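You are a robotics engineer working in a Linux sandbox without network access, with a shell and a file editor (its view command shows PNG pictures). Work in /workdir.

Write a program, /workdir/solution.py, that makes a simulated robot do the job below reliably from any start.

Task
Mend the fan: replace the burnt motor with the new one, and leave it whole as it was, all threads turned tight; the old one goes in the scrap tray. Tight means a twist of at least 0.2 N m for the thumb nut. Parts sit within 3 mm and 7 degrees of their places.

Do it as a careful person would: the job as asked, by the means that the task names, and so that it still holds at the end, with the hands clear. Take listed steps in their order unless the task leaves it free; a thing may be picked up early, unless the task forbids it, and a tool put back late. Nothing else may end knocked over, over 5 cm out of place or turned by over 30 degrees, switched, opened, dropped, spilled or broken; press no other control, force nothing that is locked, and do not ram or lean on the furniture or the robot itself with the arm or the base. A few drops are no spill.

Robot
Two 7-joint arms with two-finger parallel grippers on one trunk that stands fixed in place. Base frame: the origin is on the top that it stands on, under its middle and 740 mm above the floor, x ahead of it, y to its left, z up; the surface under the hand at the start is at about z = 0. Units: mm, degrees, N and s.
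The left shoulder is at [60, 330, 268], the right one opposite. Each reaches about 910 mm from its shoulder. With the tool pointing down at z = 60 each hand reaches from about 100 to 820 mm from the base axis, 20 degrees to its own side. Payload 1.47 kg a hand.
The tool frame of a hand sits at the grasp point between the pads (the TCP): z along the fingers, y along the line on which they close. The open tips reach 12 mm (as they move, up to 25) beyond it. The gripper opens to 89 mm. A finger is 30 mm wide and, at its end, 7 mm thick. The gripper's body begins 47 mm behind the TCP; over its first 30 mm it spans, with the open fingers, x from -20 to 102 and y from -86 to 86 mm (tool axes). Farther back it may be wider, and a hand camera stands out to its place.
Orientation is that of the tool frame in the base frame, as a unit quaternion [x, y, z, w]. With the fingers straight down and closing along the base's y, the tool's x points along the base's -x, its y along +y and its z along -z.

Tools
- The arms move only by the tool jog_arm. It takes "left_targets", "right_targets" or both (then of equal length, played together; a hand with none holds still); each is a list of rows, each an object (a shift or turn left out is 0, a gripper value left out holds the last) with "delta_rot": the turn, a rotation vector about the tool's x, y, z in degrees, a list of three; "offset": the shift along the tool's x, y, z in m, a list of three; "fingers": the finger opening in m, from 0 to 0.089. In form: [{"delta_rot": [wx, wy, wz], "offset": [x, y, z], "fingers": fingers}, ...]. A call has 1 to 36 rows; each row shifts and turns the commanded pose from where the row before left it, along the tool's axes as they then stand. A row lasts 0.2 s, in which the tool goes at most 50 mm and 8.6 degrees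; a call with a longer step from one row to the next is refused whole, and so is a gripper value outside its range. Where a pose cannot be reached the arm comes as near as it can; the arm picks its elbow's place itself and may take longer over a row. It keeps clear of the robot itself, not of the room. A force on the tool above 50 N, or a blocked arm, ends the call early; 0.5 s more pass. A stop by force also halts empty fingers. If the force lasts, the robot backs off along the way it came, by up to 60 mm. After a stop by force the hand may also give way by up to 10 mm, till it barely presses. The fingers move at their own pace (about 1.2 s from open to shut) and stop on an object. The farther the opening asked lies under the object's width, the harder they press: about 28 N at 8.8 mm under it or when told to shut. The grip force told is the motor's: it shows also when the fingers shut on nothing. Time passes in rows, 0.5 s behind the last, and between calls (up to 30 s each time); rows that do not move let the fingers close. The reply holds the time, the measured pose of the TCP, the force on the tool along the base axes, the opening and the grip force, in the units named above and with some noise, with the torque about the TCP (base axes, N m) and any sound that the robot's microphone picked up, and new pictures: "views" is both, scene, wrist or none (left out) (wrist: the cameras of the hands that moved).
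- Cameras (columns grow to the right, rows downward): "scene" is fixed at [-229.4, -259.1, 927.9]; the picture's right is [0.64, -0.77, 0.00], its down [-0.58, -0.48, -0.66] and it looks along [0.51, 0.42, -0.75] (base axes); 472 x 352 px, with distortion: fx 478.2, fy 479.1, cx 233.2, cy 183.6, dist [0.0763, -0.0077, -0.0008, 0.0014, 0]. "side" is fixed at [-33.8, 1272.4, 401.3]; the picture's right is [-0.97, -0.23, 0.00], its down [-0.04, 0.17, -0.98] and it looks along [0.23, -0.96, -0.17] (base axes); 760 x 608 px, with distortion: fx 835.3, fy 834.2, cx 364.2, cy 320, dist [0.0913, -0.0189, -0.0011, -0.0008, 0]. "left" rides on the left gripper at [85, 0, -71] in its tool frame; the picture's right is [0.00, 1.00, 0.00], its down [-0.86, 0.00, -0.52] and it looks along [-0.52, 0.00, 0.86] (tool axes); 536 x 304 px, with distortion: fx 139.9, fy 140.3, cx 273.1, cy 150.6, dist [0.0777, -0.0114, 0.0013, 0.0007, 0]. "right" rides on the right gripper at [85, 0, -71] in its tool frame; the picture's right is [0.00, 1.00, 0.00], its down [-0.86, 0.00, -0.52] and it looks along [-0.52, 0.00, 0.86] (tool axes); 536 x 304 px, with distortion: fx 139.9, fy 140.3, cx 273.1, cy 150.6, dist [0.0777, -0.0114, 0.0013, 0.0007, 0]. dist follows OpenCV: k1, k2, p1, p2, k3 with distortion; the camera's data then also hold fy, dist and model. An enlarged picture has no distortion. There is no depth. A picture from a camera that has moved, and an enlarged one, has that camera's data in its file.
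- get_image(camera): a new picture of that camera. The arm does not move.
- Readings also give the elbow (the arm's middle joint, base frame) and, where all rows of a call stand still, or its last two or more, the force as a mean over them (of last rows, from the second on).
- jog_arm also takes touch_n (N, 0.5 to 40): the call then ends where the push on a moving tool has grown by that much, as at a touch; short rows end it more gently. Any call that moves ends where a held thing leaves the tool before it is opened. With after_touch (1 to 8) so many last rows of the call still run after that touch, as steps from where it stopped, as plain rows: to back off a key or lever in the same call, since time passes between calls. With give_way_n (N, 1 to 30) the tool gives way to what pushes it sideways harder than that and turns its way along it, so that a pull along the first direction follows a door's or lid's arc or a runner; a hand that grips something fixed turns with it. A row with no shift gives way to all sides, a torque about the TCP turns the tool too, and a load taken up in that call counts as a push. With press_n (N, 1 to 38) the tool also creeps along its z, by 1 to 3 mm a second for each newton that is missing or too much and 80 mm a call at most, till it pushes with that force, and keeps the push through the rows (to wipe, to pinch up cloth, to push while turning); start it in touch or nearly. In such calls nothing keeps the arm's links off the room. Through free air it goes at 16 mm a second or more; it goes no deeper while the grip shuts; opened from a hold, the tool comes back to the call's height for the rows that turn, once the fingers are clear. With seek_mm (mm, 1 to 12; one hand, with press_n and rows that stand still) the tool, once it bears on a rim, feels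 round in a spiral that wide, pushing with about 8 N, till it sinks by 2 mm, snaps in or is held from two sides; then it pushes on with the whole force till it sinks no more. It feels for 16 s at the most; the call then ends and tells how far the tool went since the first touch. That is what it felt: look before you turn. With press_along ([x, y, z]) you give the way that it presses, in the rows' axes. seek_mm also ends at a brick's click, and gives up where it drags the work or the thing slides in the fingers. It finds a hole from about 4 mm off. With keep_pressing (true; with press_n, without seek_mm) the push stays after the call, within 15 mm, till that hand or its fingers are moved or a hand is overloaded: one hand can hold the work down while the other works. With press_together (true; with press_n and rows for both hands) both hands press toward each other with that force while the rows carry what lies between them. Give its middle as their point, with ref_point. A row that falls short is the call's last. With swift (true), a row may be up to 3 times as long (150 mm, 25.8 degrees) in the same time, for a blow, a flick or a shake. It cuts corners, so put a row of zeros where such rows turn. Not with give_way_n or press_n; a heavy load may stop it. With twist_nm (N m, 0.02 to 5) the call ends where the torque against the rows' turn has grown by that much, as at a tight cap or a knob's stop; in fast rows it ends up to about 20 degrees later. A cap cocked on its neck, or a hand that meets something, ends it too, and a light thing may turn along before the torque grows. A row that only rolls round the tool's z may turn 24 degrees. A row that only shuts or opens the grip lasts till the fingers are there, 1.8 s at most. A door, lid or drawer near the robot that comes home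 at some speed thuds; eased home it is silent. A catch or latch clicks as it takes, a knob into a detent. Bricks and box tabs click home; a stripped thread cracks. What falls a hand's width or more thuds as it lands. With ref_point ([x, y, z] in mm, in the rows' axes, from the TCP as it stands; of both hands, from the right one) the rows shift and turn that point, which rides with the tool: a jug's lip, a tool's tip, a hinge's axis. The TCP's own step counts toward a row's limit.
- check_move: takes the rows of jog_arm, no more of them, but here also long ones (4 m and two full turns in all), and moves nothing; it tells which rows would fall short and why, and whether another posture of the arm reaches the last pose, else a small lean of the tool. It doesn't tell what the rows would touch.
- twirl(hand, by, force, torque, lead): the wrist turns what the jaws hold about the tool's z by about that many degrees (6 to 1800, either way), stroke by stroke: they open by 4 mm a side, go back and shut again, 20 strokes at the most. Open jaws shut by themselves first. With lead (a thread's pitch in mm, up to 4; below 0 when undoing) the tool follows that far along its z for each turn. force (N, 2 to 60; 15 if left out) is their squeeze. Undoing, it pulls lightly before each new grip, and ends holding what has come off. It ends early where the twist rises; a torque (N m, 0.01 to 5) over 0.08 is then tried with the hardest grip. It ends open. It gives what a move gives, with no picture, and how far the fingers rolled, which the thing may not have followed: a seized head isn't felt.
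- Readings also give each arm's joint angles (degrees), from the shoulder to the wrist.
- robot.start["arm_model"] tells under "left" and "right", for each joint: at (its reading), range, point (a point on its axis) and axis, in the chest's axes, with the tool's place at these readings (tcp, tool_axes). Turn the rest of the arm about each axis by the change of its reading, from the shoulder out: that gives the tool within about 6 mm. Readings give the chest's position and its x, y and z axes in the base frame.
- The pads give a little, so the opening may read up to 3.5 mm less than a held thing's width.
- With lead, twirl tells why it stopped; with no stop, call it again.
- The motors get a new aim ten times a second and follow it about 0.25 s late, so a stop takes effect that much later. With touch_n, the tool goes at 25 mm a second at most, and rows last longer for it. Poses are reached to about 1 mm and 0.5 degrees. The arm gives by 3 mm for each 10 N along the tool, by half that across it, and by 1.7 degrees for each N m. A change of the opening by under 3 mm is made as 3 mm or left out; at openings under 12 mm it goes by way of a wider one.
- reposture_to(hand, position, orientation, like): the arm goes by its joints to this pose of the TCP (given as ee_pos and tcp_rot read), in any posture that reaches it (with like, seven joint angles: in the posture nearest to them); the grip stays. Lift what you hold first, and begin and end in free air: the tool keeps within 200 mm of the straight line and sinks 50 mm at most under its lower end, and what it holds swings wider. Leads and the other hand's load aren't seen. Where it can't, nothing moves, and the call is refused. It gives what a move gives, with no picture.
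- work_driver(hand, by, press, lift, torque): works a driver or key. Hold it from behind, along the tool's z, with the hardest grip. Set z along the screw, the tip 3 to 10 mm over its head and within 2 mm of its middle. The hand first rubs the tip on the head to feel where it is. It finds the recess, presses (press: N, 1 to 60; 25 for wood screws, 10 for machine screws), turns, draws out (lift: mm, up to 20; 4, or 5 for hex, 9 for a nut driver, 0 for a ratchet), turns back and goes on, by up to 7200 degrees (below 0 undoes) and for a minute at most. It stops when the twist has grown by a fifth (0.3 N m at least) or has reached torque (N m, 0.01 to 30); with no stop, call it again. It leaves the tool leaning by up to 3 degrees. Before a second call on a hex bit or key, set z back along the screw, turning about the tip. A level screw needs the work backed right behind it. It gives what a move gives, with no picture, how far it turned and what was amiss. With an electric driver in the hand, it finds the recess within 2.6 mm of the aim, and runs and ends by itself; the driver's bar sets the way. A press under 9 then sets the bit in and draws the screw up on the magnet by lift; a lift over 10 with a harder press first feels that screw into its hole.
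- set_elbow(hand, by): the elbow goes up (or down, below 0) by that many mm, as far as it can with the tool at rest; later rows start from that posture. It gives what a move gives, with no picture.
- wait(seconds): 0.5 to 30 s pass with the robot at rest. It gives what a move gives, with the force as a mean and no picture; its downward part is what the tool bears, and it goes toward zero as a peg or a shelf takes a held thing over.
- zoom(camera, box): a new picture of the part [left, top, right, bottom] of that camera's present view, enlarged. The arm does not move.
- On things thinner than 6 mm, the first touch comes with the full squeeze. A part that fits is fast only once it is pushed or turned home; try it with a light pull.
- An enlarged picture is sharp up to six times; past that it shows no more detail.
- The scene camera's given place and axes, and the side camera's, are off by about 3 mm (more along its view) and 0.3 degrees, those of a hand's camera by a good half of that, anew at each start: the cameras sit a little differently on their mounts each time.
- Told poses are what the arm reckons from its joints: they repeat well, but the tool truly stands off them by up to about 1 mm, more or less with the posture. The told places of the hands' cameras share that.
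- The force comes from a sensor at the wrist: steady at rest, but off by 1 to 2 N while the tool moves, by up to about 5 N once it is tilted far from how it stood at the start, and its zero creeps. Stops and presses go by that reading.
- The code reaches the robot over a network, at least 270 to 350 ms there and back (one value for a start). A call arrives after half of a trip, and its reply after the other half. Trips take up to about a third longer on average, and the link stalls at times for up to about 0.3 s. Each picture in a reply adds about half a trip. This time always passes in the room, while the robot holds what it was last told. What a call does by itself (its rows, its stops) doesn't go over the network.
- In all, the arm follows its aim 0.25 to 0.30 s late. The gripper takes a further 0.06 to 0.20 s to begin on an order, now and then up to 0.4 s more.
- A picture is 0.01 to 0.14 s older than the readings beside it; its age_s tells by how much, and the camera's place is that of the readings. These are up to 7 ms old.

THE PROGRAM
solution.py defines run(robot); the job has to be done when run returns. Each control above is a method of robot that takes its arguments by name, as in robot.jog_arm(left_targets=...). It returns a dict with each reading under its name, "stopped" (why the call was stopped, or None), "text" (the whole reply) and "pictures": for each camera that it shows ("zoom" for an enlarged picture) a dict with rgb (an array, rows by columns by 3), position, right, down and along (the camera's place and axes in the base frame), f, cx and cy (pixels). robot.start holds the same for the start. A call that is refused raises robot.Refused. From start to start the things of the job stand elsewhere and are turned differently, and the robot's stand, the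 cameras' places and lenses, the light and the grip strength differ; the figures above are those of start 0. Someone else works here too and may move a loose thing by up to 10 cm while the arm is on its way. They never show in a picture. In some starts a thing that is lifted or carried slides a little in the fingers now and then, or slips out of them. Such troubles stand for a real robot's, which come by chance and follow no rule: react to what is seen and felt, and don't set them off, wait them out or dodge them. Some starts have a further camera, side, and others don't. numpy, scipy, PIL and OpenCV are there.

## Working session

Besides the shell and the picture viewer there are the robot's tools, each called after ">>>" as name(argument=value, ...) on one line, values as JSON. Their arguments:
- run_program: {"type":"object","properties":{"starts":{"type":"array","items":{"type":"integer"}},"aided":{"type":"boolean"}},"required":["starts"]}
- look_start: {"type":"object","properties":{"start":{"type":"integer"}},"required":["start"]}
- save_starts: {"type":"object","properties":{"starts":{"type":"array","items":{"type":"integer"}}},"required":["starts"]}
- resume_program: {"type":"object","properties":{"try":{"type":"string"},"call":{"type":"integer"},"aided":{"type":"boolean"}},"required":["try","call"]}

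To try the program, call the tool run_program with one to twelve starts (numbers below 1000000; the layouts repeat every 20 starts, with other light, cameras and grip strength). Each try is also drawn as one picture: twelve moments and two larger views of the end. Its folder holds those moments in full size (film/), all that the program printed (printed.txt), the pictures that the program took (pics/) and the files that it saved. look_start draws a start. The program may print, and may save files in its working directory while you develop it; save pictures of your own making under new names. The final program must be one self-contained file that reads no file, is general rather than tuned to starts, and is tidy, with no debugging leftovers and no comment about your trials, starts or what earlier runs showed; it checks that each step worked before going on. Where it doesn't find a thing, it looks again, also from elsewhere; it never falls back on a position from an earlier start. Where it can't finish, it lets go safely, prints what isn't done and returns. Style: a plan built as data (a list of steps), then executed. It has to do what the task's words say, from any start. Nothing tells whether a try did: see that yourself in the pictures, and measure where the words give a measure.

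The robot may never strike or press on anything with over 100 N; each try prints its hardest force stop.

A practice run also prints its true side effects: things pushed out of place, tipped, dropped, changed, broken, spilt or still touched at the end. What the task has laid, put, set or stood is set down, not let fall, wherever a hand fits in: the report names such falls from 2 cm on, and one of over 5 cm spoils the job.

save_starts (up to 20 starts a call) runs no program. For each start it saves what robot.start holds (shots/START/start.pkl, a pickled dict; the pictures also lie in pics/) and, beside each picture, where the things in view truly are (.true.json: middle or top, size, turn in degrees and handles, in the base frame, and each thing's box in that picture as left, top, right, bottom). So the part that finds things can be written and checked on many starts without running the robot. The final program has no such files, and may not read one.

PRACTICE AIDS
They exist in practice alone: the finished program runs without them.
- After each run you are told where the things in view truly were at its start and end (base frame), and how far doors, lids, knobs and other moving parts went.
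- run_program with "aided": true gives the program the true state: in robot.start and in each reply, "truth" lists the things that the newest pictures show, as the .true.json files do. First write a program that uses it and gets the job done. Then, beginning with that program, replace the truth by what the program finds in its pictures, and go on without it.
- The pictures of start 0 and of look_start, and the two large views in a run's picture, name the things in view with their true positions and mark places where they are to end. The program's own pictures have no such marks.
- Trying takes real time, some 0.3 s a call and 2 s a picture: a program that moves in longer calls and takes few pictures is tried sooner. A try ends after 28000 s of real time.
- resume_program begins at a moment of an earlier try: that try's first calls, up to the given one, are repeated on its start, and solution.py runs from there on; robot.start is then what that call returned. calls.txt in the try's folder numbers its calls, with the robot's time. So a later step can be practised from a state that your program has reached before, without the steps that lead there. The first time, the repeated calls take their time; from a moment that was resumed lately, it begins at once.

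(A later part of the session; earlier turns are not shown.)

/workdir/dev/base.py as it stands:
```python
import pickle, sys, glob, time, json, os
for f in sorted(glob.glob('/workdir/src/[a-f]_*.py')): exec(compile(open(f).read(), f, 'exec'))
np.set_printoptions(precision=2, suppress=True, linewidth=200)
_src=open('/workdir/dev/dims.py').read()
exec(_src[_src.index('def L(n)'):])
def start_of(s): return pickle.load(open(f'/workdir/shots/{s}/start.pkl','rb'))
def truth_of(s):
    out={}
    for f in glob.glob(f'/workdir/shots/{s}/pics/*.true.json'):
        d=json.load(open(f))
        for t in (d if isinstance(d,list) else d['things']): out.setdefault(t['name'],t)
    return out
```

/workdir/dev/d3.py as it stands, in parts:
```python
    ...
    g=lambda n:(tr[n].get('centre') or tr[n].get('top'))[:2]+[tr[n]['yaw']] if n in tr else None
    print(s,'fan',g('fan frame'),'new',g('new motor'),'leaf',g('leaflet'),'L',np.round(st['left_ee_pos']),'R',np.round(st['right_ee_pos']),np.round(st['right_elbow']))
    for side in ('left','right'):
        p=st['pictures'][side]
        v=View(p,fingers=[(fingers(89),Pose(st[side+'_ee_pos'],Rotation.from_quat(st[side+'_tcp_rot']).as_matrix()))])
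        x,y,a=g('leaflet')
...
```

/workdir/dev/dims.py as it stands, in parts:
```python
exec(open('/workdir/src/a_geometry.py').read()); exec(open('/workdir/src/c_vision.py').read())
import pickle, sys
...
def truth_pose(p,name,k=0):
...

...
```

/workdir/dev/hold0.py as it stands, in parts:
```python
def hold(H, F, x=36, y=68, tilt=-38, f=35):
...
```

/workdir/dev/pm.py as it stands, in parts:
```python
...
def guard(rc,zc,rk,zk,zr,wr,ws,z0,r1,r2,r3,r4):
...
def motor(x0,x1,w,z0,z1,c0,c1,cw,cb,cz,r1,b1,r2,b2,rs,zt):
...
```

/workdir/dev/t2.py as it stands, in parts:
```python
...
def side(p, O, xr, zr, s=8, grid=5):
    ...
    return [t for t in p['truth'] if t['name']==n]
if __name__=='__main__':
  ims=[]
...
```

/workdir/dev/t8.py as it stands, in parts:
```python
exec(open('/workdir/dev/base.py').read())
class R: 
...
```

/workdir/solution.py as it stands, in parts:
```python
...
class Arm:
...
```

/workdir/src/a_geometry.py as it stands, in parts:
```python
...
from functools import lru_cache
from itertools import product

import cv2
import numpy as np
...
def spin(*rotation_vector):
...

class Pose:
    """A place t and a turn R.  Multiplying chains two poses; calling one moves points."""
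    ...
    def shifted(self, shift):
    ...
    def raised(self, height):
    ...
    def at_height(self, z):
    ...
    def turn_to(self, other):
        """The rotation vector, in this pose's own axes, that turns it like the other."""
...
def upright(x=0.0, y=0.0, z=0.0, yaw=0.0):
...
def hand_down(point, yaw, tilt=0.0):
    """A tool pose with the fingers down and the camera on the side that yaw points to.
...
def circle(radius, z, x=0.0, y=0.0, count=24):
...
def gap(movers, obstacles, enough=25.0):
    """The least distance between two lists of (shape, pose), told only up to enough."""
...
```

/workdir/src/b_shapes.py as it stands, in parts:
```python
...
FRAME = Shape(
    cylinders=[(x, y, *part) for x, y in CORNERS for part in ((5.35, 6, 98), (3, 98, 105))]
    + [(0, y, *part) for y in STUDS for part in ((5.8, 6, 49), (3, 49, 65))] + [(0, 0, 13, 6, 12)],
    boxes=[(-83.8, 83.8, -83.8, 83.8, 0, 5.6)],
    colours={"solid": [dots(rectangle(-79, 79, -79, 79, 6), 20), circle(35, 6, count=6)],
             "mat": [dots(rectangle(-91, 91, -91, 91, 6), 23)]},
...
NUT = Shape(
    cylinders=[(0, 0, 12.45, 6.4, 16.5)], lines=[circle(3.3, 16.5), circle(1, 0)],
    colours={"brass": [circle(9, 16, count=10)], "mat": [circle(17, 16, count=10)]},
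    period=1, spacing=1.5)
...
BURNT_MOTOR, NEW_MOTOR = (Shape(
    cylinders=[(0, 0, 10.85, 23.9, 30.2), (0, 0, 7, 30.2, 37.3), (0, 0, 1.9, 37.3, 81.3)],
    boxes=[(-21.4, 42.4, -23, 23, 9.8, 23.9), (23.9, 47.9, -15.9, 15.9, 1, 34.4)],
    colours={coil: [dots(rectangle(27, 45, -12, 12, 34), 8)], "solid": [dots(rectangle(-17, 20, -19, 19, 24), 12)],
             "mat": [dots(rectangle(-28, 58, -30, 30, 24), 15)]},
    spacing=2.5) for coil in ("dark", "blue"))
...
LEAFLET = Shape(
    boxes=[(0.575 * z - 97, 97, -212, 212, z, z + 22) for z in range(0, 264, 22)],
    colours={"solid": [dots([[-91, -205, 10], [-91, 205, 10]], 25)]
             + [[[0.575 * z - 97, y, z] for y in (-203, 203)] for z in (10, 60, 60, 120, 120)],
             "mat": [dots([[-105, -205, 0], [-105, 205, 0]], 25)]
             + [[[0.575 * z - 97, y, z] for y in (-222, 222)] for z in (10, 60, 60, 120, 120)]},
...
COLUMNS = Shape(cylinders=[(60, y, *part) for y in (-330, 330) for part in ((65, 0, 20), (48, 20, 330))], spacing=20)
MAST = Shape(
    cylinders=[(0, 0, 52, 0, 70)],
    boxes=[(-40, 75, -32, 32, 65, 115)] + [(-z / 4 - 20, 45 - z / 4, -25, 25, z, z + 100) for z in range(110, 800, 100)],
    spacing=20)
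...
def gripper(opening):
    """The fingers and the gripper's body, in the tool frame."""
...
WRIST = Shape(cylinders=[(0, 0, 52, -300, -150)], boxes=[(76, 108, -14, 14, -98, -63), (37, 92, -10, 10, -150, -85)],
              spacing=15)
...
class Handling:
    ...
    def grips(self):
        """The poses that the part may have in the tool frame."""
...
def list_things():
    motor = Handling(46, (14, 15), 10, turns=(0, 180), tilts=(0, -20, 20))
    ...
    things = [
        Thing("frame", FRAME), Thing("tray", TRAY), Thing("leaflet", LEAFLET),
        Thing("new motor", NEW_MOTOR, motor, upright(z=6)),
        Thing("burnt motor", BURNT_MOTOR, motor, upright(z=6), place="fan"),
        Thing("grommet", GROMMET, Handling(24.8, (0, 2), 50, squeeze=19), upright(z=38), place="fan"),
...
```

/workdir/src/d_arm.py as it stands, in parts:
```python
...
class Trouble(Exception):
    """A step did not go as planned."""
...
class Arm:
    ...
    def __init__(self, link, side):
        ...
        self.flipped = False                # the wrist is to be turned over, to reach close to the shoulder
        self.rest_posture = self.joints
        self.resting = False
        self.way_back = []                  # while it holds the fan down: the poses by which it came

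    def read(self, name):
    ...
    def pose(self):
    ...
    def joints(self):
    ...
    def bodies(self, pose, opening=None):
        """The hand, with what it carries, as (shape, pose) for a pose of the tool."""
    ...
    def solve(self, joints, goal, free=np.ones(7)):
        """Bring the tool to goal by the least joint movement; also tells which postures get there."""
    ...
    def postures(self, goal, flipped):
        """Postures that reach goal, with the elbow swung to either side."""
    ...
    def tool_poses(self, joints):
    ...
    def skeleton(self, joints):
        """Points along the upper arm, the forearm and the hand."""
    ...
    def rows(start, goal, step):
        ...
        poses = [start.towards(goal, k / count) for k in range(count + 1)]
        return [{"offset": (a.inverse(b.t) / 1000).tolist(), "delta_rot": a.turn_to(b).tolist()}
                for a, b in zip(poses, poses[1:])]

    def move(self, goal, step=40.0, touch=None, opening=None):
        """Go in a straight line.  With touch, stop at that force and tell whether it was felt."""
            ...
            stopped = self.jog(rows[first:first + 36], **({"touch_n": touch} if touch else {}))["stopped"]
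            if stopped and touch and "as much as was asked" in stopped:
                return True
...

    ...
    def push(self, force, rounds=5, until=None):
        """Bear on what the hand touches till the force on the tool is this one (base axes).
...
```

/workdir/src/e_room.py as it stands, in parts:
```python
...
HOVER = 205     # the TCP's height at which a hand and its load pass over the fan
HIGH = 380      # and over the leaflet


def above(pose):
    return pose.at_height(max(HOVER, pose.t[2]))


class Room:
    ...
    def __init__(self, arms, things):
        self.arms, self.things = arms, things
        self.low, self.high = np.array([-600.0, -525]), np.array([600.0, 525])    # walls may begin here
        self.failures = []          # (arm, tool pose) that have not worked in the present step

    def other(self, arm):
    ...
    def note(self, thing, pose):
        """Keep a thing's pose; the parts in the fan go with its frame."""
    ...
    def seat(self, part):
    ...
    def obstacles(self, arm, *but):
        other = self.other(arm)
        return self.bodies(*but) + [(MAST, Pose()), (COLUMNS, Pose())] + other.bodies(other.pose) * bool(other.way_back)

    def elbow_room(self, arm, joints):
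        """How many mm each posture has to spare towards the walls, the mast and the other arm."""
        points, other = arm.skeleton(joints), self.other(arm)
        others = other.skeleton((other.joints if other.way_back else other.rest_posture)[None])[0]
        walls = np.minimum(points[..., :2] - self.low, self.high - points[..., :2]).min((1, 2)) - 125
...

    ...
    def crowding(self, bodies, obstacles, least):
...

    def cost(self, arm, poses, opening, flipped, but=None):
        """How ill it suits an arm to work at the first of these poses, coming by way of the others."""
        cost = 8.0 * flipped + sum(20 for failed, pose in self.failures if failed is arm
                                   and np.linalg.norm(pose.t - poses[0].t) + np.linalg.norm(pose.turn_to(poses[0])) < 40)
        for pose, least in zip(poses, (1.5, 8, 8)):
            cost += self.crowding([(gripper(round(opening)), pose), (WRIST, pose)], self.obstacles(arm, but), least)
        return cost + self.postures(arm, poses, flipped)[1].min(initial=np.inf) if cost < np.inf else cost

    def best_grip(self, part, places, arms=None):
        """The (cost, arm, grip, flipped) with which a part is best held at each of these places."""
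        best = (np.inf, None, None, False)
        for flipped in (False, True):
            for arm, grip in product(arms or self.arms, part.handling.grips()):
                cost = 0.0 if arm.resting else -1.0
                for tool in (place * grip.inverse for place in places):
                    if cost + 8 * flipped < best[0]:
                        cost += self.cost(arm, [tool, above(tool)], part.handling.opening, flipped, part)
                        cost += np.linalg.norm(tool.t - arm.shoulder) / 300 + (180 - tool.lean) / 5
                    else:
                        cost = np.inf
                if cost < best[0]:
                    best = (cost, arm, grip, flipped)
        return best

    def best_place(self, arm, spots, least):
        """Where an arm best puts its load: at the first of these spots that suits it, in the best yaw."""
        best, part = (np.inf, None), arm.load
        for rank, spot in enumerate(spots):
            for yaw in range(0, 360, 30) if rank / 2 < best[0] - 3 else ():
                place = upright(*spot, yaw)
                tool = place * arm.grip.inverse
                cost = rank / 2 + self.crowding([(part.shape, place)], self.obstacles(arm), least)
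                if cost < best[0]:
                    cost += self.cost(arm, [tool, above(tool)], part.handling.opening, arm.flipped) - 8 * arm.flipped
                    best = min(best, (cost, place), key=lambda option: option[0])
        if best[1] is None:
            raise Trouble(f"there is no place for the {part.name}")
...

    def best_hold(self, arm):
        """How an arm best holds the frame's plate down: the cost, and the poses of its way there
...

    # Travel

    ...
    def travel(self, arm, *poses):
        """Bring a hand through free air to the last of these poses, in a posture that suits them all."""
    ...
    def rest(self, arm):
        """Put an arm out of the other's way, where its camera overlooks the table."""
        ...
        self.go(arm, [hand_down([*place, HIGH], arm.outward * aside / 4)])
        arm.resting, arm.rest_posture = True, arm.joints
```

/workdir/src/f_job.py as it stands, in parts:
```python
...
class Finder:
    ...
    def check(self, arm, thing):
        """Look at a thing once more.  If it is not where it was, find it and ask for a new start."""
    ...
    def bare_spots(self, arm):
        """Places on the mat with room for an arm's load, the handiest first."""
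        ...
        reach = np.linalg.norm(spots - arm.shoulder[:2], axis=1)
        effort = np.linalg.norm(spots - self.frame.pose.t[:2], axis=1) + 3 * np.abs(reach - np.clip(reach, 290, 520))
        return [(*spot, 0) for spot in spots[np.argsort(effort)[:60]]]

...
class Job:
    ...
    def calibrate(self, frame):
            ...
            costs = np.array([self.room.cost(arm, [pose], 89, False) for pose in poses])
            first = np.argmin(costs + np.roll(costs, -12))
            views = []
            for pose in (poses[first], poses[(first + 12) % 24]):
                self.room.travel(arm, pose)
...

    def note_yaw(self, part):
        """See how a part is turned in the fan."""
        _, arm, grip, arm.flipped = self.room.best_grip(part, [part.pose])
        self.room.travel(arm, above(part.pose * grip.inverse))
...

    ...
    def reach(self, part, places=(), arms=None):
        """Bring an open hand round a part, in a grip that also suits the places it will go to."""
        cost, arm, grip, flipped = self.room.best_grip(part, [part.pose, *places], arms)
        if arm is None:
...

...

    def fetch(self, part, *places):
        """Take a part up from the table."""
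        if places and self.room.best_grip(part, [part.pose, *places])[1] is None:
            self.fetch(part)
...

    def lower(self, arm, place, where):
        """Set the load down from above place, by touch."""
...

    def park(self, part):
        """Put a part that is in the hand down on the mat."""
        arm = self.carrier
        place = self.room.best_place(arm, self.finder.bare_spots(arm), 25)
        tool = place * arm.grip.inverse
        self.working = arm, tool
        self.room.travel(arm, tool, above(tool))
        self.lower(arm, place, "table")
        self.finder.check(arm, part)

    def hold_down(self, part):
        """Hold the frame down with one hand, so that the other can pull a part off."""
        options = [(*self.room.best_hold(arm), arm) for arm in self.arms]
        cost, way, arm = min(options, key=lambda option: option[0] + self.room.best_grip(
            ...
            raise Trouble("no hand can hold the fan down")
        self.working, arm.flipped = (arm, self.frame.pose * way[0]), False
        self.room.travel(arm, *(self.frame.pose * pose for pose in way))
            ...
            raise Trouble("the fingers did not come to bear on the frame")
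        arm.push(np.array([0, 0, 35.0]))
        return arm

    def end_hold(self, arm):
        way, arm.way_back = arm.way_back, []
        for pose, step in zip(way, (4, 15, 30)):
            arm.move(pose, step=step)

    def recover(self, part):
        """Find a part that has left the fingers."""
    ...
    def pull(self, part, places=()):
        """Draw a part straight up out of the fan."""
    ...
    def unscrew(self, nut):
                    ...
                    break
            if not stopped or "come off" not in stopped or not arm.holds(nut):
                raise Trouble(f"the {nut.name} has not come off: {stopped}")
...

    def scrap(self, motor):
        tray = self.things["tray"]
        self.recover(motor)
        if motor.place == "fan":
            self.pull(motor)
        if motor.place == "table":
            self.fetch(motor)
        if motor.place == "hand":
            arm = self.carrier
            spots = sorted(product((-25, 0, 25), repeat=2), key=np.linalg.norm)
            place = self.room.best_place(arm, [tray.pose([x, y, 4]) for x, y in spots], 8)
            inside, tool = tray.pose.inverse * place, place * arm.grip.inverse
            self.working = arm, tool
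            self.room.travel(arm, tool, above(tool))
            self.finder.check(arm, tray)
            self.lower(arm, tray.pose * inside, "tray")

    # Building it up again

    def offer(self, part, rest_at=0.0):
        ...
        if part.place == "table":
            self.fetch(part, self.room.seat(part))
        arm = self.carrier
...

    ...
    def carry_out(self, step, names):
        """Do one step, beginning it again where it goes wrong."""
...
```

```bash
cd /workdir; cat > dev/dry.py <<'EOF'
import os; os.environ['OMP_NUM_THREADS']=os.environ['OPENBLAS_NUM_THREADS']='1'
exec(open('/workdir/dev/base.py').read())
V=int(os.environ.get('V',0)); JIT=int(os.environ.get('JIT',0))
class Fake:
    class Refused(Exception): pass
    def __init__(s,n):
        s.start=start_of(n); s.n=n; s.t=0; s.log=[]
    def reply(s,arm,j,pose,stopped=None,**kw):
        lim=np.minimum(j-arm.limits[:,0],arm.limits[:,1]-j).min()
        if lim<0: s.log.append(f'LIMIT {arm.side} {j.round()}')
        r={arm.side+'_joint angles':j,arm.side+'_ee_pos':pose.t,arm.side+'_tcp_rot':Rotation.from_matrix(pose.R).as_quat(),'stopped':stopped,'text':'heard'}
        r.update({arm.side+'_'+k:v for k,v in kw.items()}); return r
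    def arm(s,side): return s.job.arms[side=='right']
    def reposture_to(s,hand,position,orientation,like):
        a=s.arm(hand); p=Pose(position,Rotation.from_quat(orientation).as_matrix()); j,ok=a.solve(np.array([like]),p); s.t+=3
        if V>1: print('     swing',hand,p.t.round(),j[0].round())
        return s.reply(a,j[0],p)
    def check_move(s,**k): return {'text':'every row is in reach','stopped':None}
    def twirl(s,hand,by,**k):
        a=s.arm(hand); s.t+=165
        if by<0: return s.reply(a,a.joints,a.pose,'come off',grip_width=24.8,gripper_force=28)
        return s.reply(a,a.joints,a.pose.raised(-8),'twist',grip_width=37,gripper_force=0)
    def jog_arm(s,left_targets=None,right_targets=None,touch_n=None):
        a=s.arm('left' if left_targets else 'right'); p=a.pose; j=a.joints[None]; kw={}; stopped=None; s.t+=.8
        for row in left_targets or right_targets:
            s.t+=.2
            q=p*Pose(np.array(row.get('offset',[0,0,0]))*1000,spin(*row.get('delta_rot',[0,0,0])))
            if 'fingers' in row:
                w=row['fingers']*1000; part=s.part
                if w<20 and part is not None and a.pose.t[2]<150 and a.pose.lean>155: kw=dict(grip_width=part.handling.width,gripper_force=28)
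                else: kw=dict(grip_width=w,gripper_force=0)
            if touch_n:
                if a.load and q.t[2]<p.t[2]:
                    c=q*a.grip; seat=s.job.room.seat(a.load)
                    z=seat.t[2]+{NUT:8}.get(a.load.shape,0) if np.linalg.norm((c.t-seat.t)[:2])<5 else 4 if a.load.name=='burnt motor' else 0
                    if c.t[2]<z: stopped='as much as was asked'
                elif a.load and s.step=='snap_on' and np.linalg.norm((q*a.grip).t-s.job.room.seat(a.load).t)<5: stopped='as much as was asked'
                elif a.way_back and q([15,0,24])[2]<6: stopped='as much as was asked'
            if stopped: break
            p=q; j,ok=a.solve(j,p)
            if not ok[0]: s.log.append('UNREACHED')
        return s.reply(a,j[0],p,stopped,**kw)
Arm.push=lambda s,*a,**k: True
def setup(n):
    T=truth_of(n); P={'truth':list(T.values())}
    poses={k:truth_pose(P,v) for k,v in (('frame','fan frame'),('leaflet','leaflet'),('new motor','new motor'))}
    yf=poses['frame'].t[1]; poses['tray']=upright(240,yf-360)
    if JIT:
        rng=np.random.default_rng(n+1000*JIT)
        for _ in range(200):
            a=rng.uniform(0,6.3); p=upright(*(poses['new motor'].t[:2]+rng.uniform(30,100)*np.array([np.cos(a),np.sin(a)])),0,rng.uniform(0,360))
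            if p.t[0]>0 and gap([(NEW_MOTOR,p)],[(FRAME,poses['frame']),(LEAFLET,poses['leaflet']),(MAST,Pose()),(COLUMNS,Pose())],40)>=30: poses['new motor']=p; break
    return poses,yf
def dry(n):
    poses,yf=setup(n); robot=Fake(n); job=Job(robot); robot.job=job; room=job.room; F=job.finder
    def survey(missing):
        for arm in room.arms: room.rest(arm)
        room.low[1]=min(room.low[1],yf-640); room.high=np.maximum(room.high,[625,yf+655])
        for t in missing: room.note(t,poses[t.name])
    F.survey=survey; F.check=lambda *a: None; F.check_grip=lambda a: None; F.sits=lambda *a: True
    class C:
        cell=3; grid=np.stack(np.meshgrid(np.arange(-100,700,3.),np.arange(-800,900,3.),indexing='ij'),-1)
        def layer(s,*a):
            g=s.grid; m=((g[...,0]>-65)&(g[...,0]<625)&(g[...,1]>yf-640)&(g[...,1]<yf+655)).astype(np.uint8)
            for sh,p in room.bodies()+[(MAST,Pose())]:
                cv2.fillConvexPoly(m,cv2.convexHull(np.int32((p(sh.points)[:,:2]-[-100,-800])/3)[:,::-1].copy()),0)
            for y in (-330,330): cv2.circle(m,((y+800)//3,160//3),25,0,-1)
            return m
    F.overlook=lambda: C()
    global fit,calibrate
    fit=lambda v,sh,g,*a,**k:(g,.9); calibrate=lambda v,sh,p:(np.zeros(6),p); Arm.look=lambda *a,**k:None
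    out=[]; t0=time.time()
    for step,*names in PLAN:
        robot.step=step.__name__; robot.part=job.things[names[0]] if names and job.things[names[0]].handling else None
        t1=time.time()
        try: job.carry_out(step,names)
        except Trouble as e: out.append(f'FAIL {step.__name__} {names} {e}'); break
        if robot.part and job.working and step is not Job.note_yaw:
            a=job.working[0]; p=robot.part
            out.append(f"{p.name.split()[0][:4]}:{a.side[0]}{'F' if a.flipped else ''}"+(f"({p.pose.t[0]:.0f},{p.pose.t[1]:.0f})" if p.place!='fan' else ''))
        if V: print('  ',step.__name__,names,out[-1:],round(time.time()-t1,1))
    print(n,f'yf={yf:.0f} motor={poses["new motor"].t[:2].round()} sim={robot.t:.0f} cpu={time.time()-t0:.0f}',' '.join(out),sorted(set(robot.log))[:4],flush=True)
if __name__=='__main__':
    for n in map(int,sys.argv[1:]): dry(n)
EOF
V=2 timeout 500 python dev/dry.py 16 2>&1 | tail -120
```

```text
     swing left [427. 375. 380.] [-26. -21.  15. 112.   5.  88.  -1.]
Beginning a step again: the right arm has no clear way
Beginning a step again: the right arm has no clear way
Beginning a step again: the right arm has no clear way
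Beginning a step again: the right arm has no clear way
Beginning a step again: the right arm has no clear way
Beginning a step again: the right arm has no clear way
16 yf=110 motor=[286. 280.] sim=23 cpu=2 FAIL survey ['leaflet', 'frame', 'tray', 'new motor'] the right arm has no clear way []
```

```bash
cd /workdir; cat > dev/t9.py <<'EOF'
exec(open('/workdir/dev/dry.py').read().split("if __name__")[0])
robot=Fake(16); job=Job(robot); robot.job=job; robot.part=None; room=job.room
for arm in job.arms: arm.move(arm.aim.at_height(HIGH))
room.rest(job.arms[0]); arm=job.arms[1]
g=hand_down([427,-375,380],-11)
J,c=room.postures(arm,[g],False); print(np.c_[J,c].round(), arm.joints)
e=J[c.argmin()]; P=np.linspace(arm.joints,e,12); print(np.array([p.t for p in arm.tool_poses(P)]), room.elbow_room(arm,P))
EOF
python dev/t9.py
```

```text
[[ 57. -33. -45. 111. -23.  94.  27.  inf]
 [ 32. -24. -30. 112. -12.  89.  16.   3.]
 [ 12. -21. -15. 112.  -5.  88.   9.   1.]
 [ -7. -20.   0. 112.  -0.  88.   4.   0.]
 [-26. -21.  15. 112.   5.  88.  -1.   1.]
 [-46. -24.  30. 112.  12.  89.  -8.   1.]
 [-71. -33.  45. 111.  23.  94. -19.   1.]] [  28.47    7.54   10.56   83.03   -1.38   89.54 -141.07]
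[[ 461.26  -17.01  379.72]
 [ 471.85  -52.37  382.2 ]
 [ 479.51  -87.99  384.26]
 [ 484.24 -123.56  385.86]
 [ 486.06 -158.82  386.99]
 [ 485.05 -193.48  387.62]
 [ 481.31 -227.27  387.74]
 [ 474.95 -259.95  387.32]
 [ 466.15 -291.27  386.35]
 [ 455.08 -321.01  384.81]
 [ 441.96 -348.98  382.7 ]
 [ 427.   -375.    380.  ]] [ 13.74   3.15  -4.51  -9.24 -11.06 -10.05  -6.31   0.05   8.85  19.9   32.97  24.98]
```

```bash
cd /workdir; sed -i 's/np.array(\[600.0, 525\])/np.array([640.0, 525])/' src/e_room.py; V=2 timeout 500 python dev/dry.py 16 2>&1 | tail -120
```

```text
     swing left [427. 375. 380.] [-26. -21.  15. 112.   5.  88.  -1.]
     swing right [ 427. -375.  380.] [ -7. -20.   0. 112.  -0.  88.   4.]
   survey ['leaflet', 'frame', 'tray', 'new motor'] [] 0.0
     swing left [180. 110. 230.] [ 43. -48.  15. 154.  12.  73.  50.]
     swing left [180. 110. 230.] [  43.  -48.   15.  154.   12.   73. -130.]
     swing left [364. 275. 315.] [ -1. -34.   8. 133.   6.  81. -55.]
     swing left [323. 590. 380.] [-45. -20.   0. 112.  -0.  88.  20.]
     swing right [410. -95. 308.] [ 34. -11.   0. 116.  -0.  76.  39.]
     swing right [180. 110. 230.] [ 75.  -2.   0. 119.  -0.  63.  75.]
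     swing right [180. 110. 230.] [  75.   -2.    0.  119.   -0.   63. -105.]
   calibrate ['frame'] [] 0.4
     swing right [411. -98. 308.] [ 33. -11.   0. 116.  -0.  76. -50.]
     swing right [ 426. -380.  380.] [ -8. -20.   0. 112.  -0.  88.   5.]
     swing left [433. 336. 375.] [ -6.  -6.  -2.  98.  10. 104.  27.]
     swing left [341.  74. 380.] [ 33.   8.  -5.  84.  21. 120.  34.]
     swing left [341.  74. 224.] [ 34.   9.  -4. 108.  19.  97.  26.]
Beginning a step again: no hand can get at the guard
     swing left [340.  75. 380.] [ 33.   8.  -5.  85.  21. 120.  34.]
     swing left [433. 336. 375.] [ -6.  -6.  -2.  98.  10. 104.  27.]
     swing left [323. 590. 380.] [-45. -20.   0. 112.  -0.  88.  20.]
     swing right [341.  74. 224.] [45. 27. -3. 85. 26. 98. 39.]
     swing left [370. 284. 299.] [  8. -33.   0. 135.  -0.  78. -49.]
     swing left [180. 110. 205.] [  61.  -45.    0.  158.   -0.   67. -119.]
     swing right [ 426. -380.  380.] [ -8. -20.   0. 112.  -0.  88.   5.]
     swing left [318. 249. 206.] [  17.  -40.    0.  155.   -0.   65. -118.]
     swing left [320. 460. 205.] [ -27.  -35.    0.  152.   -0.   63. -117.]
   take_off ['guard'] ['guar:l(320,460)'] 2.2
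     swing left [323. 590. 380.] [-45. -20.   0. 112.  -0.  88.  20.]
     swing right [414. -96. 296.] [ 33. -11.   0. 117.  -0.  73.  40.]
     swing right [180. 110. 205.] [ 75.  -1.   0. 122.  -0.  59.  75.]
   note_yaw ['wheel'] ['guar:l(320,460)'] 0.3
     swing right [230. -80. 205.] [  30.  -35.   23.  150.   15.   64. -137.]
   take_off ['wheel'] ['whee:r(230,-80)'] 0.4
     swing right [180. 110. 205.] [ 60.  -1.  15. 122.   0.  59.  74.]
   note_layout ['burnt motor', 'bridge', 'first nut', 'second nut'] ['burn:r'] 0.1
     swing right [180.  56. 205.] [ 73. -11.   0. 133.  -0.  58. -47.]
     swing right [320. 100. 205.] [ 59.   7.   0. 112.  -0.  61.  59.]
   unscrew ['first nut'] ['firs:r(320,100)'] 0.5
     swing right [180. 164. 205.] [ 76.   9.   0. 110.  -0.  61.  16.]
     swing right [320.  10. 205.] [ 53.  -6.   0. 128.  -0.  58. 113.]
   unscrew ['second nut'] ['seco:r(320,10)'] 0.8
     swing right [180. 110. 205.] [ 75.  -1.   0. 122.  -0.  59. -15.]
     swing right [ 410. -200.  205.] [  20.  -17.    0.  138.   -0.   59. -130.]
   take_off ['bridge'] ['brid:r(410,-200)'] 0.3
     swing right [180. 110. 205.] [ 75.  -1.   0. 122.  -0.  59.  75.]
     swing right [ 20. 160. 205.] [ 54.   7.  42. 114.  -6.  60. -81.]
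   take_off ['grommet'] ['grom:r(20,160)'] 0.4
     swing right [194. 110. 205.] [ 73.  -0.   0. 121.  -0.  59.  73.]
     swing right [246. -88. 278.] [ 23. -39.  19. 141.  19.  76. -16.]
     swing right [ 240. -236.  205.] [ -26.  -77.   38.  160.   37.   93. -104.]
   scrap ['burnt motor'] ['burn:r(240,-250)'] 0.5
     swing right [303. -23. 363.] [ 21. -20.  19. 115.  18.  83.   7.]
     swing right [295. 269. 205.] [ 69.  37.  -0.  69.  -0.  74. 119.]
     swing right [194. 110. 205.] [ 73.  -0.   0. 121.  -0.  59.  73.]
   put_in ['new motor'] ['new:r'] 0.8
     swing right [ 20. 160. 205.] [ 54.   7.  42. 114.  -6.  60. -81.]
     swing right [180. 110. 205.] [ 75.  -1.   0. 122.  -0.  59.  75.]
   put_in ['grommet'] ['grom:r'] 0.9
     swing right [ 410. -200.  205.] [  20.  -17.    0.  138.   -0.   59. -130.]
     swing right [180. 110. 205.] [ 75.  -1.   0. 122.  -0.  59. -15.]
   put_in ['bridge'] ['brid:r'] 0.3
     swing right [320. 100. 205.] [ 59.   7.   0. 112.  -0.  61.  59.]
     swing right [180.  56. 205.] [ 73. -11.   0. 133.  -0.  58. -47.]
   screw_on ['first nut'] ['firs:r'] 1.3
     swing right [320.  10. 205.] [ 53.  -6.   0. 128.  -0.  58. 113.]
     swing right [180. 164. 205.] [ 76.   9.   0. 110.  -0.  61.  16.]
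   screw_on ['second nut'] ['seco:r'] 1.2
     swing right [230. -80. 205.] [  30.  -35.   23.  150.   15.   64. -137.]
     swing right [180. 110. 205.] [ 75.  -1.   0. 122.  -0.  59.  75.]
   put_in ['wheel'] ['whee:r'] 1.1
     swing right [413. -96. 296.] [ 33. -11.   0. 117.  -0.  73.  40.]
     swing right [ 426. -380.  380.] [ -8. -20.   0. 112.  -0.  88.   5.]
     swing left [320. 460. 205.] [ -27.  -35.    0.  152.   -0.   63. -117.]
     swing left [318. 249. 206.] [  17.  -40.    0.  155.   -0.   65. -118.]
     swing left [180. 110. 205.] [  61.  -45.    0.  158.   -0.   67. -119.]
   snap_on ['guard'] ['guar:l'] 0.9
     swing left [369. 284. 299.] [  8. -33.   0. 135.  -0.  78. -49.]
     swing left [323. 590. 380.] [-45. -20.   0. 112.  -0.  88.  20.]
   clear_hands [] ['guar:l'] 0.1
16 yf=110 motor=[286. 280.] sim=1206 cpu=13 guar:l(320,460) whee:r(230,-80) burn:r firs:r(320,100) seco:r(320,10) brid:r(410,-200) grom:r(20,160) burn:r(240,-250) new:r grom:r brid:r firs:r seco:r whee:r guar:l []
```

```bash
cd /workdir; python - <<'EOF'
p='src/d_arm.py'; s=open(p).read()
s=s.replace('''        self.rest_posture = self.joints
        self.resting = False
''','''        self.resting, self.rest_posture = False, self.joints
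        self.station = self.joints, self.pose       # where it stays while the other arm works
''')
open(p,'w').write(s)
p='src/e_room.py'; s=open(p).read()
s=s.replace('''        other = self.other(arm)
        return self.bodies(*but) + [(MAST, Pose()), (COLUMNS, Pose())] + other.bodies(other.pose) * bool(other.way_back)
''','''        other_hand = self.other(arm).station[1]
        return self.bodies(*but) + [(MAST, Pose()), (COLUMNS, Pose()), (gripper(0), other_hand), (WRIST, other_hand)]
''')
s=s.replace("others = other.skeleton((other.joints if other.way_back else other.rest_posture)[None])[0]","others = other.skeleton(other.station[0][None])[0]")
a=s.index('    def best_hold'); b=s.index('    # Travel')
s=s[:a]+'''    def best_hold(self, part):
        """The arm that best holds the frame's plate down while the other pulls a part, and the poses
        of its way there in the frame's axes.  The shut fingers come in from the side, below the guard."""
        frame, holds = self.things["frame"], []
        for arm, side, x, swing in product(self.arms, range(0, 360, 90), (-36, 36), (0, -20, 20)):
            tool = hand_down([x, 68, 6], 90 + swing, -38) * Pose([-15, 0, -24])
            out = upright(yaw=swing)([0, 1, 0])
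            way = [upright(yaw=side) * tool.shifted(out * far).raised(up) for far, up in ((0, 0), (50, 40), (90, 190))]
            if gap([(gripper(0), way[0].raised(8))], [(FRAME, Pose())]) > 3:
                cost = self.cost(arm, [frame.pose * pose for pose in way], 0, False, frame)
                holds.append((cost + abs(swing) / 10, arm, way))
        best = (np.inf, None, None)
        for cost, arm, way in sorted(holds, key=lambda hold: hold[0]):
            if cost + 8 < best[0]:
                joints, costs = self.postures(arm, [frame.pose * pose for pose in way + way[:1]], False)
                station, arm.station = arm.station, (joints[costs.argmin()], frame.pose * way[0])
                cost += self.best_grip(part, [part.pose], [self.other(arm)])[0]
                arm.station, best = station, min(best, (cost, arm, way), key=lambda hold: hold[0])
        if best[1] is None:
            raise Trouble("no hand can hold the fan down")
        return best[1:]

'''+s[b:]
s=s.replace('''        arm.resting, arm.rest_posture = True, arm.joints
''','''        arm.resting, arm.rest_posture, arm.station = True, arm.joints, (arm.joints, arm.pose)
''')
open(p,'w').write(s)
p='src/f_job.py'; s=open(p).read()
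a=s.index('        options = [(*self.room.best_hold'); b=s.index('        self.working, arm.flipped = (arm, self.frame.pose * way[0])')
s=s[:a]+'        arm, way = self.room.best_hold(part)\n'+s[b:]
s=s.replace('''        arm.push(np.array([0, 0, 35.0]))
''','''        arm.push(np.array([0, 0, 35.0]))
        arm.station = arm.joints, arm.pose
''')
s=s.replace('''        way, arm.way_back = arm.way_back, []
''','''        way, arm.way_back = arm.way_back, []
        arm.station = arm.rest_posture, arm.tool_poses(arm.rest_posture[None])[0]
''')
s=s.replace('''        effort = np.linalg.norm(spots - self.frame.pose.t[:2], axis=1) + 3 * np.abs(reach - np.clip(reach, 290, 520))
''','''        awkward = np.abs(reach - np.clip(reach, 290, 520)) + np.maximum(0, 150 - spots[:, 0])
        effort = np.linalg.norm(spots - self.frame.pose.t[:2], axis=1) + 3 * awkward
''')
open(p,'w').write(s)
p='dev/dry.py'; s=open(p).read()
s=s.replace("    out=[]; t0=time.time()","""    out=[]; t0=time.time(); bh=room.best_hold
    def best_hold(part):
        a,w=bh(part); out.append(f'hold:{a.side[0]}({w[0].t[0]:.0f},{w[0].t[1]:.0f},{np.degrees(np.arctan2(w[0].R[1,0],w[0].R[0,0])):.0f})'); return a,w
    room.best_hold=best_hold""")
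open(p,'w').write(s)
EOF
(timeout 550 python dev/dry.py 0 1 2 3 4 5 6 7 8 9 > /tmp/a.txt 2>&1 &  timeout 550 python dev/dry.py 10 11 12 13 14 15 16 17 18 19 > /tmp/b.txt 2>&1; wait); cat /tmp/a.txt /tmp/b.txt | uniq -c
```

```text
      1 Beginning a step again: the left arm has no clear way
      1 0 yf=110 motor=[317. 295.] sim=1175 cpu=15 hold:l(-71,36,180) hold:r(36,-71,-90) guar:l(320,490) whee:r(230,-80) burn:r firs:r(320,100) seco:r(320,10) brid:r(410,-140) grom:r(320,160) burn:r(240,-250) new:r grom:r brid:r firs:r seco:r whee:r guar:l []
      1 Traceback (most recent call last):
      1   File "/workdir/dev/dry.py", line 87, in <module>
      1     for n in map(int,sys.argv[1:]): dry(n)
      1                                     ~~~^^^
      1   File "/workdir/dev/dry.py", line 55, in dry
      1     poses,yf=setup(n); robot=Fake(n); job=Job(robot); robot.job=job; room=job.room; F=job.finder
      1              ~~~~~^^^
      1   File "/workdir/dev/dry.py", line 46, in setup
      1     poses={k:truth_pose(P,v) for k,v in (('frame','fan frame'),('leaflet','leaflet'),('new motor','new motor'))}
      1              ~~~~~~~~~~^^^^^
      1   File "<string>", line 50, in truth_pose
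      1 IndexError: list index out of range
      6 Beginning a step again: there is no place for the burnt motor
      1 10 yf=60 motor=[265. 364.] sim=623 cpu=9 hold:r(36,-71,-90) guar:l(440,430) whee:l(140,-140) burn:l firs:l(230,-80) seco:r(170,190) brid:r(440,-260) grom:r(320,-50) FAIL scrap ['burnt motor'] there is no place for the burnt motor []
      6 Beginning a step again: there is no place for the burnt motor
      1 11 yf=60 motor=[196. 291.] sim=623 cpu=7 hold:r(36,-71,-90) guar:l(350,400) whee:l(140,-140) burn:l firs:l(230,-80) seco:r(170,190) brid:r(410,-290) grom:r(290,-80) FAIL scrap ['burnt motor'] there is no place for the burnt motor []
      6 Beginning a step again: there is no place for the burnt motor
      1 12 yf=60 motor=[324. 298.] sim=614 cpu=7 hold:r(36,-71,-90) guar:l(470,400) whee:l(140,-140) burn:l firs:l(320,70) seco:r(230,-80) brid:r(410,-320) grom:r(170,190) FAIL scrap ['burnt motor'] there is no place for the burnt motor []
      6 Beginning a step again: there is no place for the burnt motor
      1 13 yf=60 motor=[220. 370.] sim=611 cpu=7 hold:r(36,-71,-90) guar:l(380,460) whee:l(140,-140) burn:l firs:l(320,70) seco:r(230,-80) brid:r(410,-260) grom:r(170,190) FAIL scrap ['burnt motor'] there is no place for the burnt motor []
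      6 Beginning a step again: the left arm has no clear way
      1 14 yf=-140 motor=[ 67. 151.] sim=74 cpu=8 hold:l(-71,-36,180) FAIL take_off ['guard'] the left arm has no clear way []
      1 15 yf=60 motor=[232. 200.] sim=1195 cpu=11 hold:r(36,-71,-90) guar:l(410,310) whee:l(140,-140) burn:l firs:l(320,70) seco:r(230,-80) brid:r(410,-380) grom:r(320,-20) burn:r(240,-275) new:r grom:r brid:r firs:r seco:r whee:l guar:l []
      1 16 yf=110 motor=[286. 280.] sim=1169 cpu=10 hold:r(71,-36,-0) guar:l(320,460) whee:r(230,-80) burn:r firs:r(320,100) seco:r(320,10) brid:r(410,-200) grom:r(350,-50) burn:r(240,-250) new:r grom:r brid:r firs:r seco:r whee:r guar:l []
      6 Beginning a step again: no hand can hold the fan down
      1 17 yf=10 motor=[206. 237.] sim=26 cpu=4 FAIL take_off ['guard'] no hand can hold the fan down []
      6 Beginning a step again: no hand can hold the fan down
      1 18 yf=10 motor=[ 50. 224.] sim=26 cpu=6 FAIL take_off ['guard'] no hand can hold the fan down []
      6 Beginning a step again: there is no place for the burnt motor
      1 19 yf=-40 motor=[130. 155.] sim=624 cpu=7 hold:l(36,71,90) guar:r(470,-380) whee:r(230,280) burn:r firs:l(230,100) seco:l(170,-200) brid:l(380,340) grom:l(230,-200) FAIL scrap ['burnt motor'] there is no place for the burnt motor []
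```

```bash
cd /workdir; python - <<'EOF'
p='src/e_room.py'; s=open(p).read()
a=s.index('    def cost(self'); b=s.index('    def best_hold')
s=s[:a]+'''    def cost(self, arm, poses, opening, flipped, but=None):
        """How ill it suits an arm to work at the first of these poses, coming by way of the others."""
        cost = sum(20.0 for failed, pose in self.failures if failed is arm
                   and np.linalg.norm(pose.t - poses[0].t) + np.linalg.norm(pose.turn_to(poses[0])) < 40)
        for pose, least in zip(poses, (1.5, 8, 8)):
            cost += self.crowding([(gripper(round(opening)), pose), (WRIST, pose)], self.obstacles(arm, but), least)
        return cost + self.postures(arm, poses, flipped)[1].min(initial=np.inf) if cost < np.inf else cost

    def best_place(self, part, places, arm, grip, flipped):
        """The (cost, place) at which an arm best holds a part; the places come in order of liking."""
        best = (np.inf, None)
        for rank, place in enumerate(places):
            if rank / 20 + 4 < best[0]:
                tool = place * grip.inverse
                cost = rank / 20 + self.cost(arm, [tool, above(tool)], part.handling.opening, flipped, part)
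                best = min(best, (cost + np.linalg.norm(tool.t - arm.shoulder) / 300, place), key=first)
        return best

    def best_grip(self, part, onward=(), arms=None):
        """The (cost, arm, grip, flipped) with which a part is best taken and brought to one of the onward places."""
        best = (np.inf, None, None, False)
        for flipped, arm, grip in product((False, True), arms or self.arms, part.handling.grips()):
            cost = 10.0 * flipped + arm.resting + (180 - grip.lean) / 5
            for places in ([part.pose], onward):
                if places and cost < best[0]:
                    cost += self.best_place(part, places, arm, grip, flipped)[0]
            best = min(best, (cost, arm, grip, flipped), key=first)
        return best

    def places(self, part, spots, margin):
        """The poses in which a part could stand at these spots, with a margin to all else."""
        obstacles = self.bodies(part) + [(MAST, Pose()), (COLUMNS, Pose())]
        poses = (upright(*spot, yaw) for spot in spots for yaw in range(0, 360, 45))
        return [pose for pose in poses if gap([(part.shape, pose)], obstacles, margin) >= margin]

'''+s[b:]
s=s.replace('''def above(pose):''','''first = itemgetter(0)


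def above(pose):''').replace("HIGH = 380      # and over the leaflet\n\n\nfirst","HIGH = 380      # and over the leaflet\nfirst")
s=s.replace("key=lambda hold: hold[0]","key=first")
s=s.replace("product(self.arms, range(0, 360, 90), (-36, 36), (0, -20, 20))","product(self.arms, range(0, 360, 90), (-36, 36), range(-45, 46, 15))")
s=s.replace('''            if gap([(gripper(0), way[0].raised(8))], [(FRAME, Pose())]) > 3:
                cost = self.cost(arm, [frame.pose * pose for pose in way], 0, False, frame)
''','''            poses = [frame.pose * pose for pose in way]
            if poses[-1].t[0] > frame.pose.t[0] - 100 and gap([(gripper(0), way[0].raised(8))], [(FRAME, Pose())]) > 3:
                cost = self.cost(arm, poses, 0, False, frame)
''')
s=s.replace("self.best_grip(part, [part.pose], [self.other(arm)])[0]","self.best_grip(part, arms=[self.other(arm)])[0]")
open(p,'w').write(s)
p='src/a_geometry.py'; s=open(p).read()
s=s.replace("from itertools import product\n","from itertools import product\nfrom operator import itemgetter\n")
open(p,'w').write(s)
p='src/f_job.py'; s=open(p).read()
s=s.replace("first = np.argmin(costs + np.roll(costs, -12))","best = np.argmin(costs + np.roll(costs, -12))").replace("(poses[first], poses[(first + 12) % 24])","(poses[best], poses[(best + 12) % 24])")
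s=s.replace("_, arm, grip, arm.flipped = self.room.best_grip(part, [part.pose])","_, arm, grip, arm.flipped = self.room.best_grip(part)")
s=s.replace("cost, arm, grip, flipped = self.room.best_grip(part, [part.pose, *places], arms)","_, arm, grip, flipped = self.room.best_grip(part, places, arms)")
s=s.replace("def fetch(self, part, *places):","def fetch(self, part, places=()):")
s=s.replace("self.room.best_grip(part, [part.pose, *places])[1] is None","self.room.best_grip(part, places)[1] is None")
s=s.replace("self.fetch(part, self.room.seat(part))","self.fetch(part, [self.room.seat(part)])")
s=s.replace('''    def lower(self, arm, place, where):''','''    def carry(self, places):
        """Bring the load above the best of these places."""
        arm = self.carrier
        _, place = self.room.best_place(arm.load, places, arm, arm.grip, arm.flipped)
        if place is None:
            raise Trouble(f"the {arm.load.name} cannot be brought to its place")
        tool = place * arm.grip.inverse
        self.working = arm, tool
        self.room.travel(arm, tool, above(tool))
        return arm, place

    def lower(self, arm, place, where):''')
a=s.index('        arm = self.carrier\n        place = self.room.best_place(arm, self.finder'); b=s.index('        self.lower(arm, place, "table")')
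s=s[:a]+'        arm, place = self.carry(self.room.places(part, self.finder.bare_spots(self.carrier), 25))\n'+s[b:]
a=s.index('    def scrap('); b=s.index('    # Building it up again')
s=s[:a]+'''    def scrap(self, motor):
        tray = self.things["tray"]
        spots = sorted(product((-22, 0, 22), repeat=2), key=np.linalg.norm)
        places = self.room.places(motor, [tray.pose([x, y, 4]) for x, y in spots], 8)
        self.recover(motor)
        if motor.place == "fan":
            self.pull(motor, places)
        if motor.place == "table":
            self.fetch(motor, places)
        arm, place = self.carry(places)
        inside = tray.pose.inverse * place
        self.finder.check(arm, tray)
        self.lower(arm, tray.pose * inside, "tray")

'''+s[b:]
s=s.replace('''        arm = self.carrier
        tool = self.room.seat(part) * arm.grip.inverse
        self.working = arm, tool
        self.room.travel(arm, tool, above(tool))
        for dx''','''        arm, _ = self.carry([self.room.seat(part)])
        for dx''')
s=s.replace("np.argsort(effort)[:60]","np.argsort(effort)[:30]")
open(p,'w').write(s)
p='dev/dry.py'; s=open(p).read()
s=s.replace('''    T=truth_of(n); P={'truth':list(T.values())}
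    poses={k:truth_pose(P,v) for k,v in (('frame','fan frame'),('leaflet','leaflet'),('new motor','new motor'))}
    yf=poses['frame'].t[1];''','''    T=truth_of(n); P={'truth':list(T.values())}
    yf,mx,my,ma,lx,ly=LAY[n]
    poses={'frame':upright(180,yf),'leaflet':truth_pose(P,'leaflet'),'new motor':upright(mx,my,0,ma+90)*Pose([-14,0,0])}
   ''')
s=s.replace("def setup(n):","""LAY=[(110,321,282,-164,503,170),(160,194,308,-5,427,118),(10,26,137,157,394,52),(-40,230,105,-1,481,-110),(110,351,236,178,511,83),(160,189,411,-147,436,35),(-40,176,150,-78,510,-62),(60,270,242,0,474,20),(10,228,210,-152,462,13),(60,323,91,-40,518,110),(60,251,367,78,459,63),(60,184,297,63,425,45),(60,311,303,70,472,20),(60,212,359,145,471,82),(-140,72,138,-161,435,-94),(60,245,206,-64,473,-67),(110,295,269,-140,518,142),(10,193,243,66,437,-81),(10,59,213,-141,493,-66),(-40,144,159,-75,398,3)]
def setup(n):""")
open(p,'w').write(s)
EOF
cat > dev/dryall.sh <<'EOF'
(timeout 550 python dev/dry.py 0 1 2 3 4 5 6 7 8 9 > /tmp/a.txt 2>&1 &  timeout 550 python dev/dry.py 10 11 12 13 14 15 16 17 18 19 > /tmp/b.txt 2>&1; wait); cat /tmp/a.txt /tmp/b.txt | uniq -c
EOF
bash dev/dryall.sh
```

```text
      1 0 yf=110 motor=[317. 295.] sim=1174 cpu=10 hold:r(71,-35,30) guar:l(320,490) whee:r(230,-80) burn:r firs:r(320,100) seco:r(320,10) brid:r(410,-140) grom:r(320,160) burn:r(240,-250) new:r grom:r brid:r firs:r seco:r whee:r guar:l []
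      6 Beginning a step again: no hand can hold the fan down
      1 1 yf=160 motor=[193. 294.] sim=29 cpu=6 FAIL take_off ['guard'] no hand can hold the fan down []
      6 Beginning a step again: no hand can hold the fan down
      1 2 yf=10 motor=[ 31. 150.] sim=29 cpu=6 FAIL take_off ['guard'] no hand can hold the fan down []
      6 Beginning a step again: no hand can hold the fan down
      1 3 yf=-40 motor=[230.  91.] sim=29 cpu=4 FAIL take_off ['guard'] no hand can hold the fan down []
      1 4 yf=110 motor=[351. 250.] sim=1168 cpu=11 hold:r(71,35,-30) guar:l(350,430) whee:r(230,-80) burn:r firs:r(320,100) seco:r(320,10) brid:r(410,-260) grom:r(350,-50) burn:r(240,-250) new:r grom:r brid:r firs:r seco:r whee:r guar:l []
      6 Beginning a step again: no hand can hold the fan down
      1 5 yf=160 motor=[181. 423.] sim=29 cpu=6 FAIL take_off ['guard'] no hand can hold the fan down []
      5 Beginning a step again: the left arm has no clear way
      1 6 yf=-40 motor=[162. 147.] sim=1229 cpu=18 hold:l(71,35,-30) hold:r(71,35,-30) hold:r(71,35,-30) hold:r(71,35,-30) hold:r(71,35,-30) hold:r(71,35,-30) guar:l(350,280) whee:l(200,-230) burn:l firs:l(320,-50) seco:l(320,10) brid:l(320,460) grom:l(260,100) burn:r(240,-400) new:r grom:r brid:l firs:l seco:l whee:l guar:l []
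      1 7 yf=60 motor=[270. 228.] sim=1207 cpu=11 hold:r(36,-71,-90) guar:l(350,400) whee:l(140,-140) burn:l firs:l(230,-80) seco:r(320,10) brid:r(410,-320) grom:r(170,190) burn:r(240,-300) new:r grom:r brid:r firs:l seco:r whee:l guar:l []
      6 Beginning a step again: no hand can hold the fan down
      1 8 yf=10 motor=[221. 222.] sim=26 cpu=4 FAIL take_off ['guard'] no hand can hold the fan down []
      1 9 yf=60 motor=[314.  80.] sim=1206 cpu=10 hold:r(71,-36,-0) guar:l(320,460) whee:l(320,-110) burn:l firs:l(170,-80) seco:r(170,190) brid:r(440,-230) grom:r(350,10) burn:l(240,-300) new:l grom:l brid:r firs:l seco:r whee:r guar:l []
      1 10 yf=60 motor=[265. 364.] sim=1270 cpu=11 hold:r(36,-71,-90) guar:l(440,430) whee:l(140,-140) burn:l firs:l(230,-80) seco:r(170,190) brid:r(440,-260) grom:r(290,-80) burn:r(240,-300) new:l grom:l brid:r firs:l seco:r whee:l guar:l []
      1 11 yf=60 motor=[196. 291.] sim=1234 cpu=11 hold:r(36,-71,-90) guar:l(350,400) whee:l(140,-140) burn:l firs:l(230,-80) seco:r(170,190) brid:r(410,-290) grom:r(290,-80) burn:r(240,-300) new:r grom:r brid:r firs:l seco:r whee:l guar:l []
      1 12 yf=60 motor=[324. 298.] sim=1201 cpu=10 hold:r(36,-71,-90) guar:l(470,400) whee:l(140,-140) burn:l firs:l(320,70) seco:r(230,-80) brid:r(410,-320) grom:r(170,190) burn:r(240,-300) new:r grom:r brid:r firs:r seco:r whee:l guar:l []
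      1 13 yf=60 motor=[220. 370.] sim=1183 cpu=11 hold:r(36,-71,-90) guar:l(380,460) whee:l(140,-140) burn:l firs:l(320,70) seco:r(230,-80) brid:r(410,-260) grom:r(170,190) burn:r(240,-300) new:r grom:r brid:r firs:r seco:r whee:l guar:l []
      6 Beginning a step again: no hand can hold the fan down
      1 14 yf=-140 motor=[ 67. 151.] sim=29 cpu=6 FAIL take_off ['guard'] no hand can hold the fan down []
      1 15 yf=60 motor=[232. 200.] sim=1220 cpu=11 hold:r(71,-35,30) guar:l(410,310) whee:l(140,-140) burn:l firs:l(320,70) seco:r(230,-80) brid:r(410,-380) grom:r(320,-20) burn:l(240,-300) new:l grom:r brid:r firs:r seco:r whee:l guar:l []
      1 16 yf=110 motor=[286. 280.] sim=1165 cpu=10 hold:r(71,-36,-0) guar:l(320,460) whee:r(230,-80) burn:r firs:r(320,100) seco:r(320,10) brid:r(410,-200) grom:r(350,-50) burn:r(240,-250) new:r grom:r brid:r firs:r seco:r whee:r guar:l []
      6 Beginning a step again: no hand can hold the fan down
      1 17 yf=10 motor=[206. 237.] sim=26 cpu=4 FAIL take_off ['guard'] no hand can hold the fan down []
      6 Beginning a step again: no hand can hold the fan down
      1 18 yf=10 motor=[ 50. 224.] sim=26 cpu=6 FAIL take_off ['guard'] no hand can hold the fan down []
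      2 Beginning a step again: the left arm has no clear way
      5 Beginning a step again: the right arm has no clear way
      1 Beginning a step again: the left arm has no clear way
      1 19 yf=-40 motor=[130. 155.] sim=1132 cpu=20 hold:l(36,71,90) guar:r(470,-380) whee:r(230,280) burn:r firs:l(230,100) seco:l(170,-200) brid:l(380,340) grom:l(230,-200) burn:l(240,-400) new:l grom:l brid:l firs:l seco:l FAIL put_in ['wheel'] the left arm has no clear way []
```

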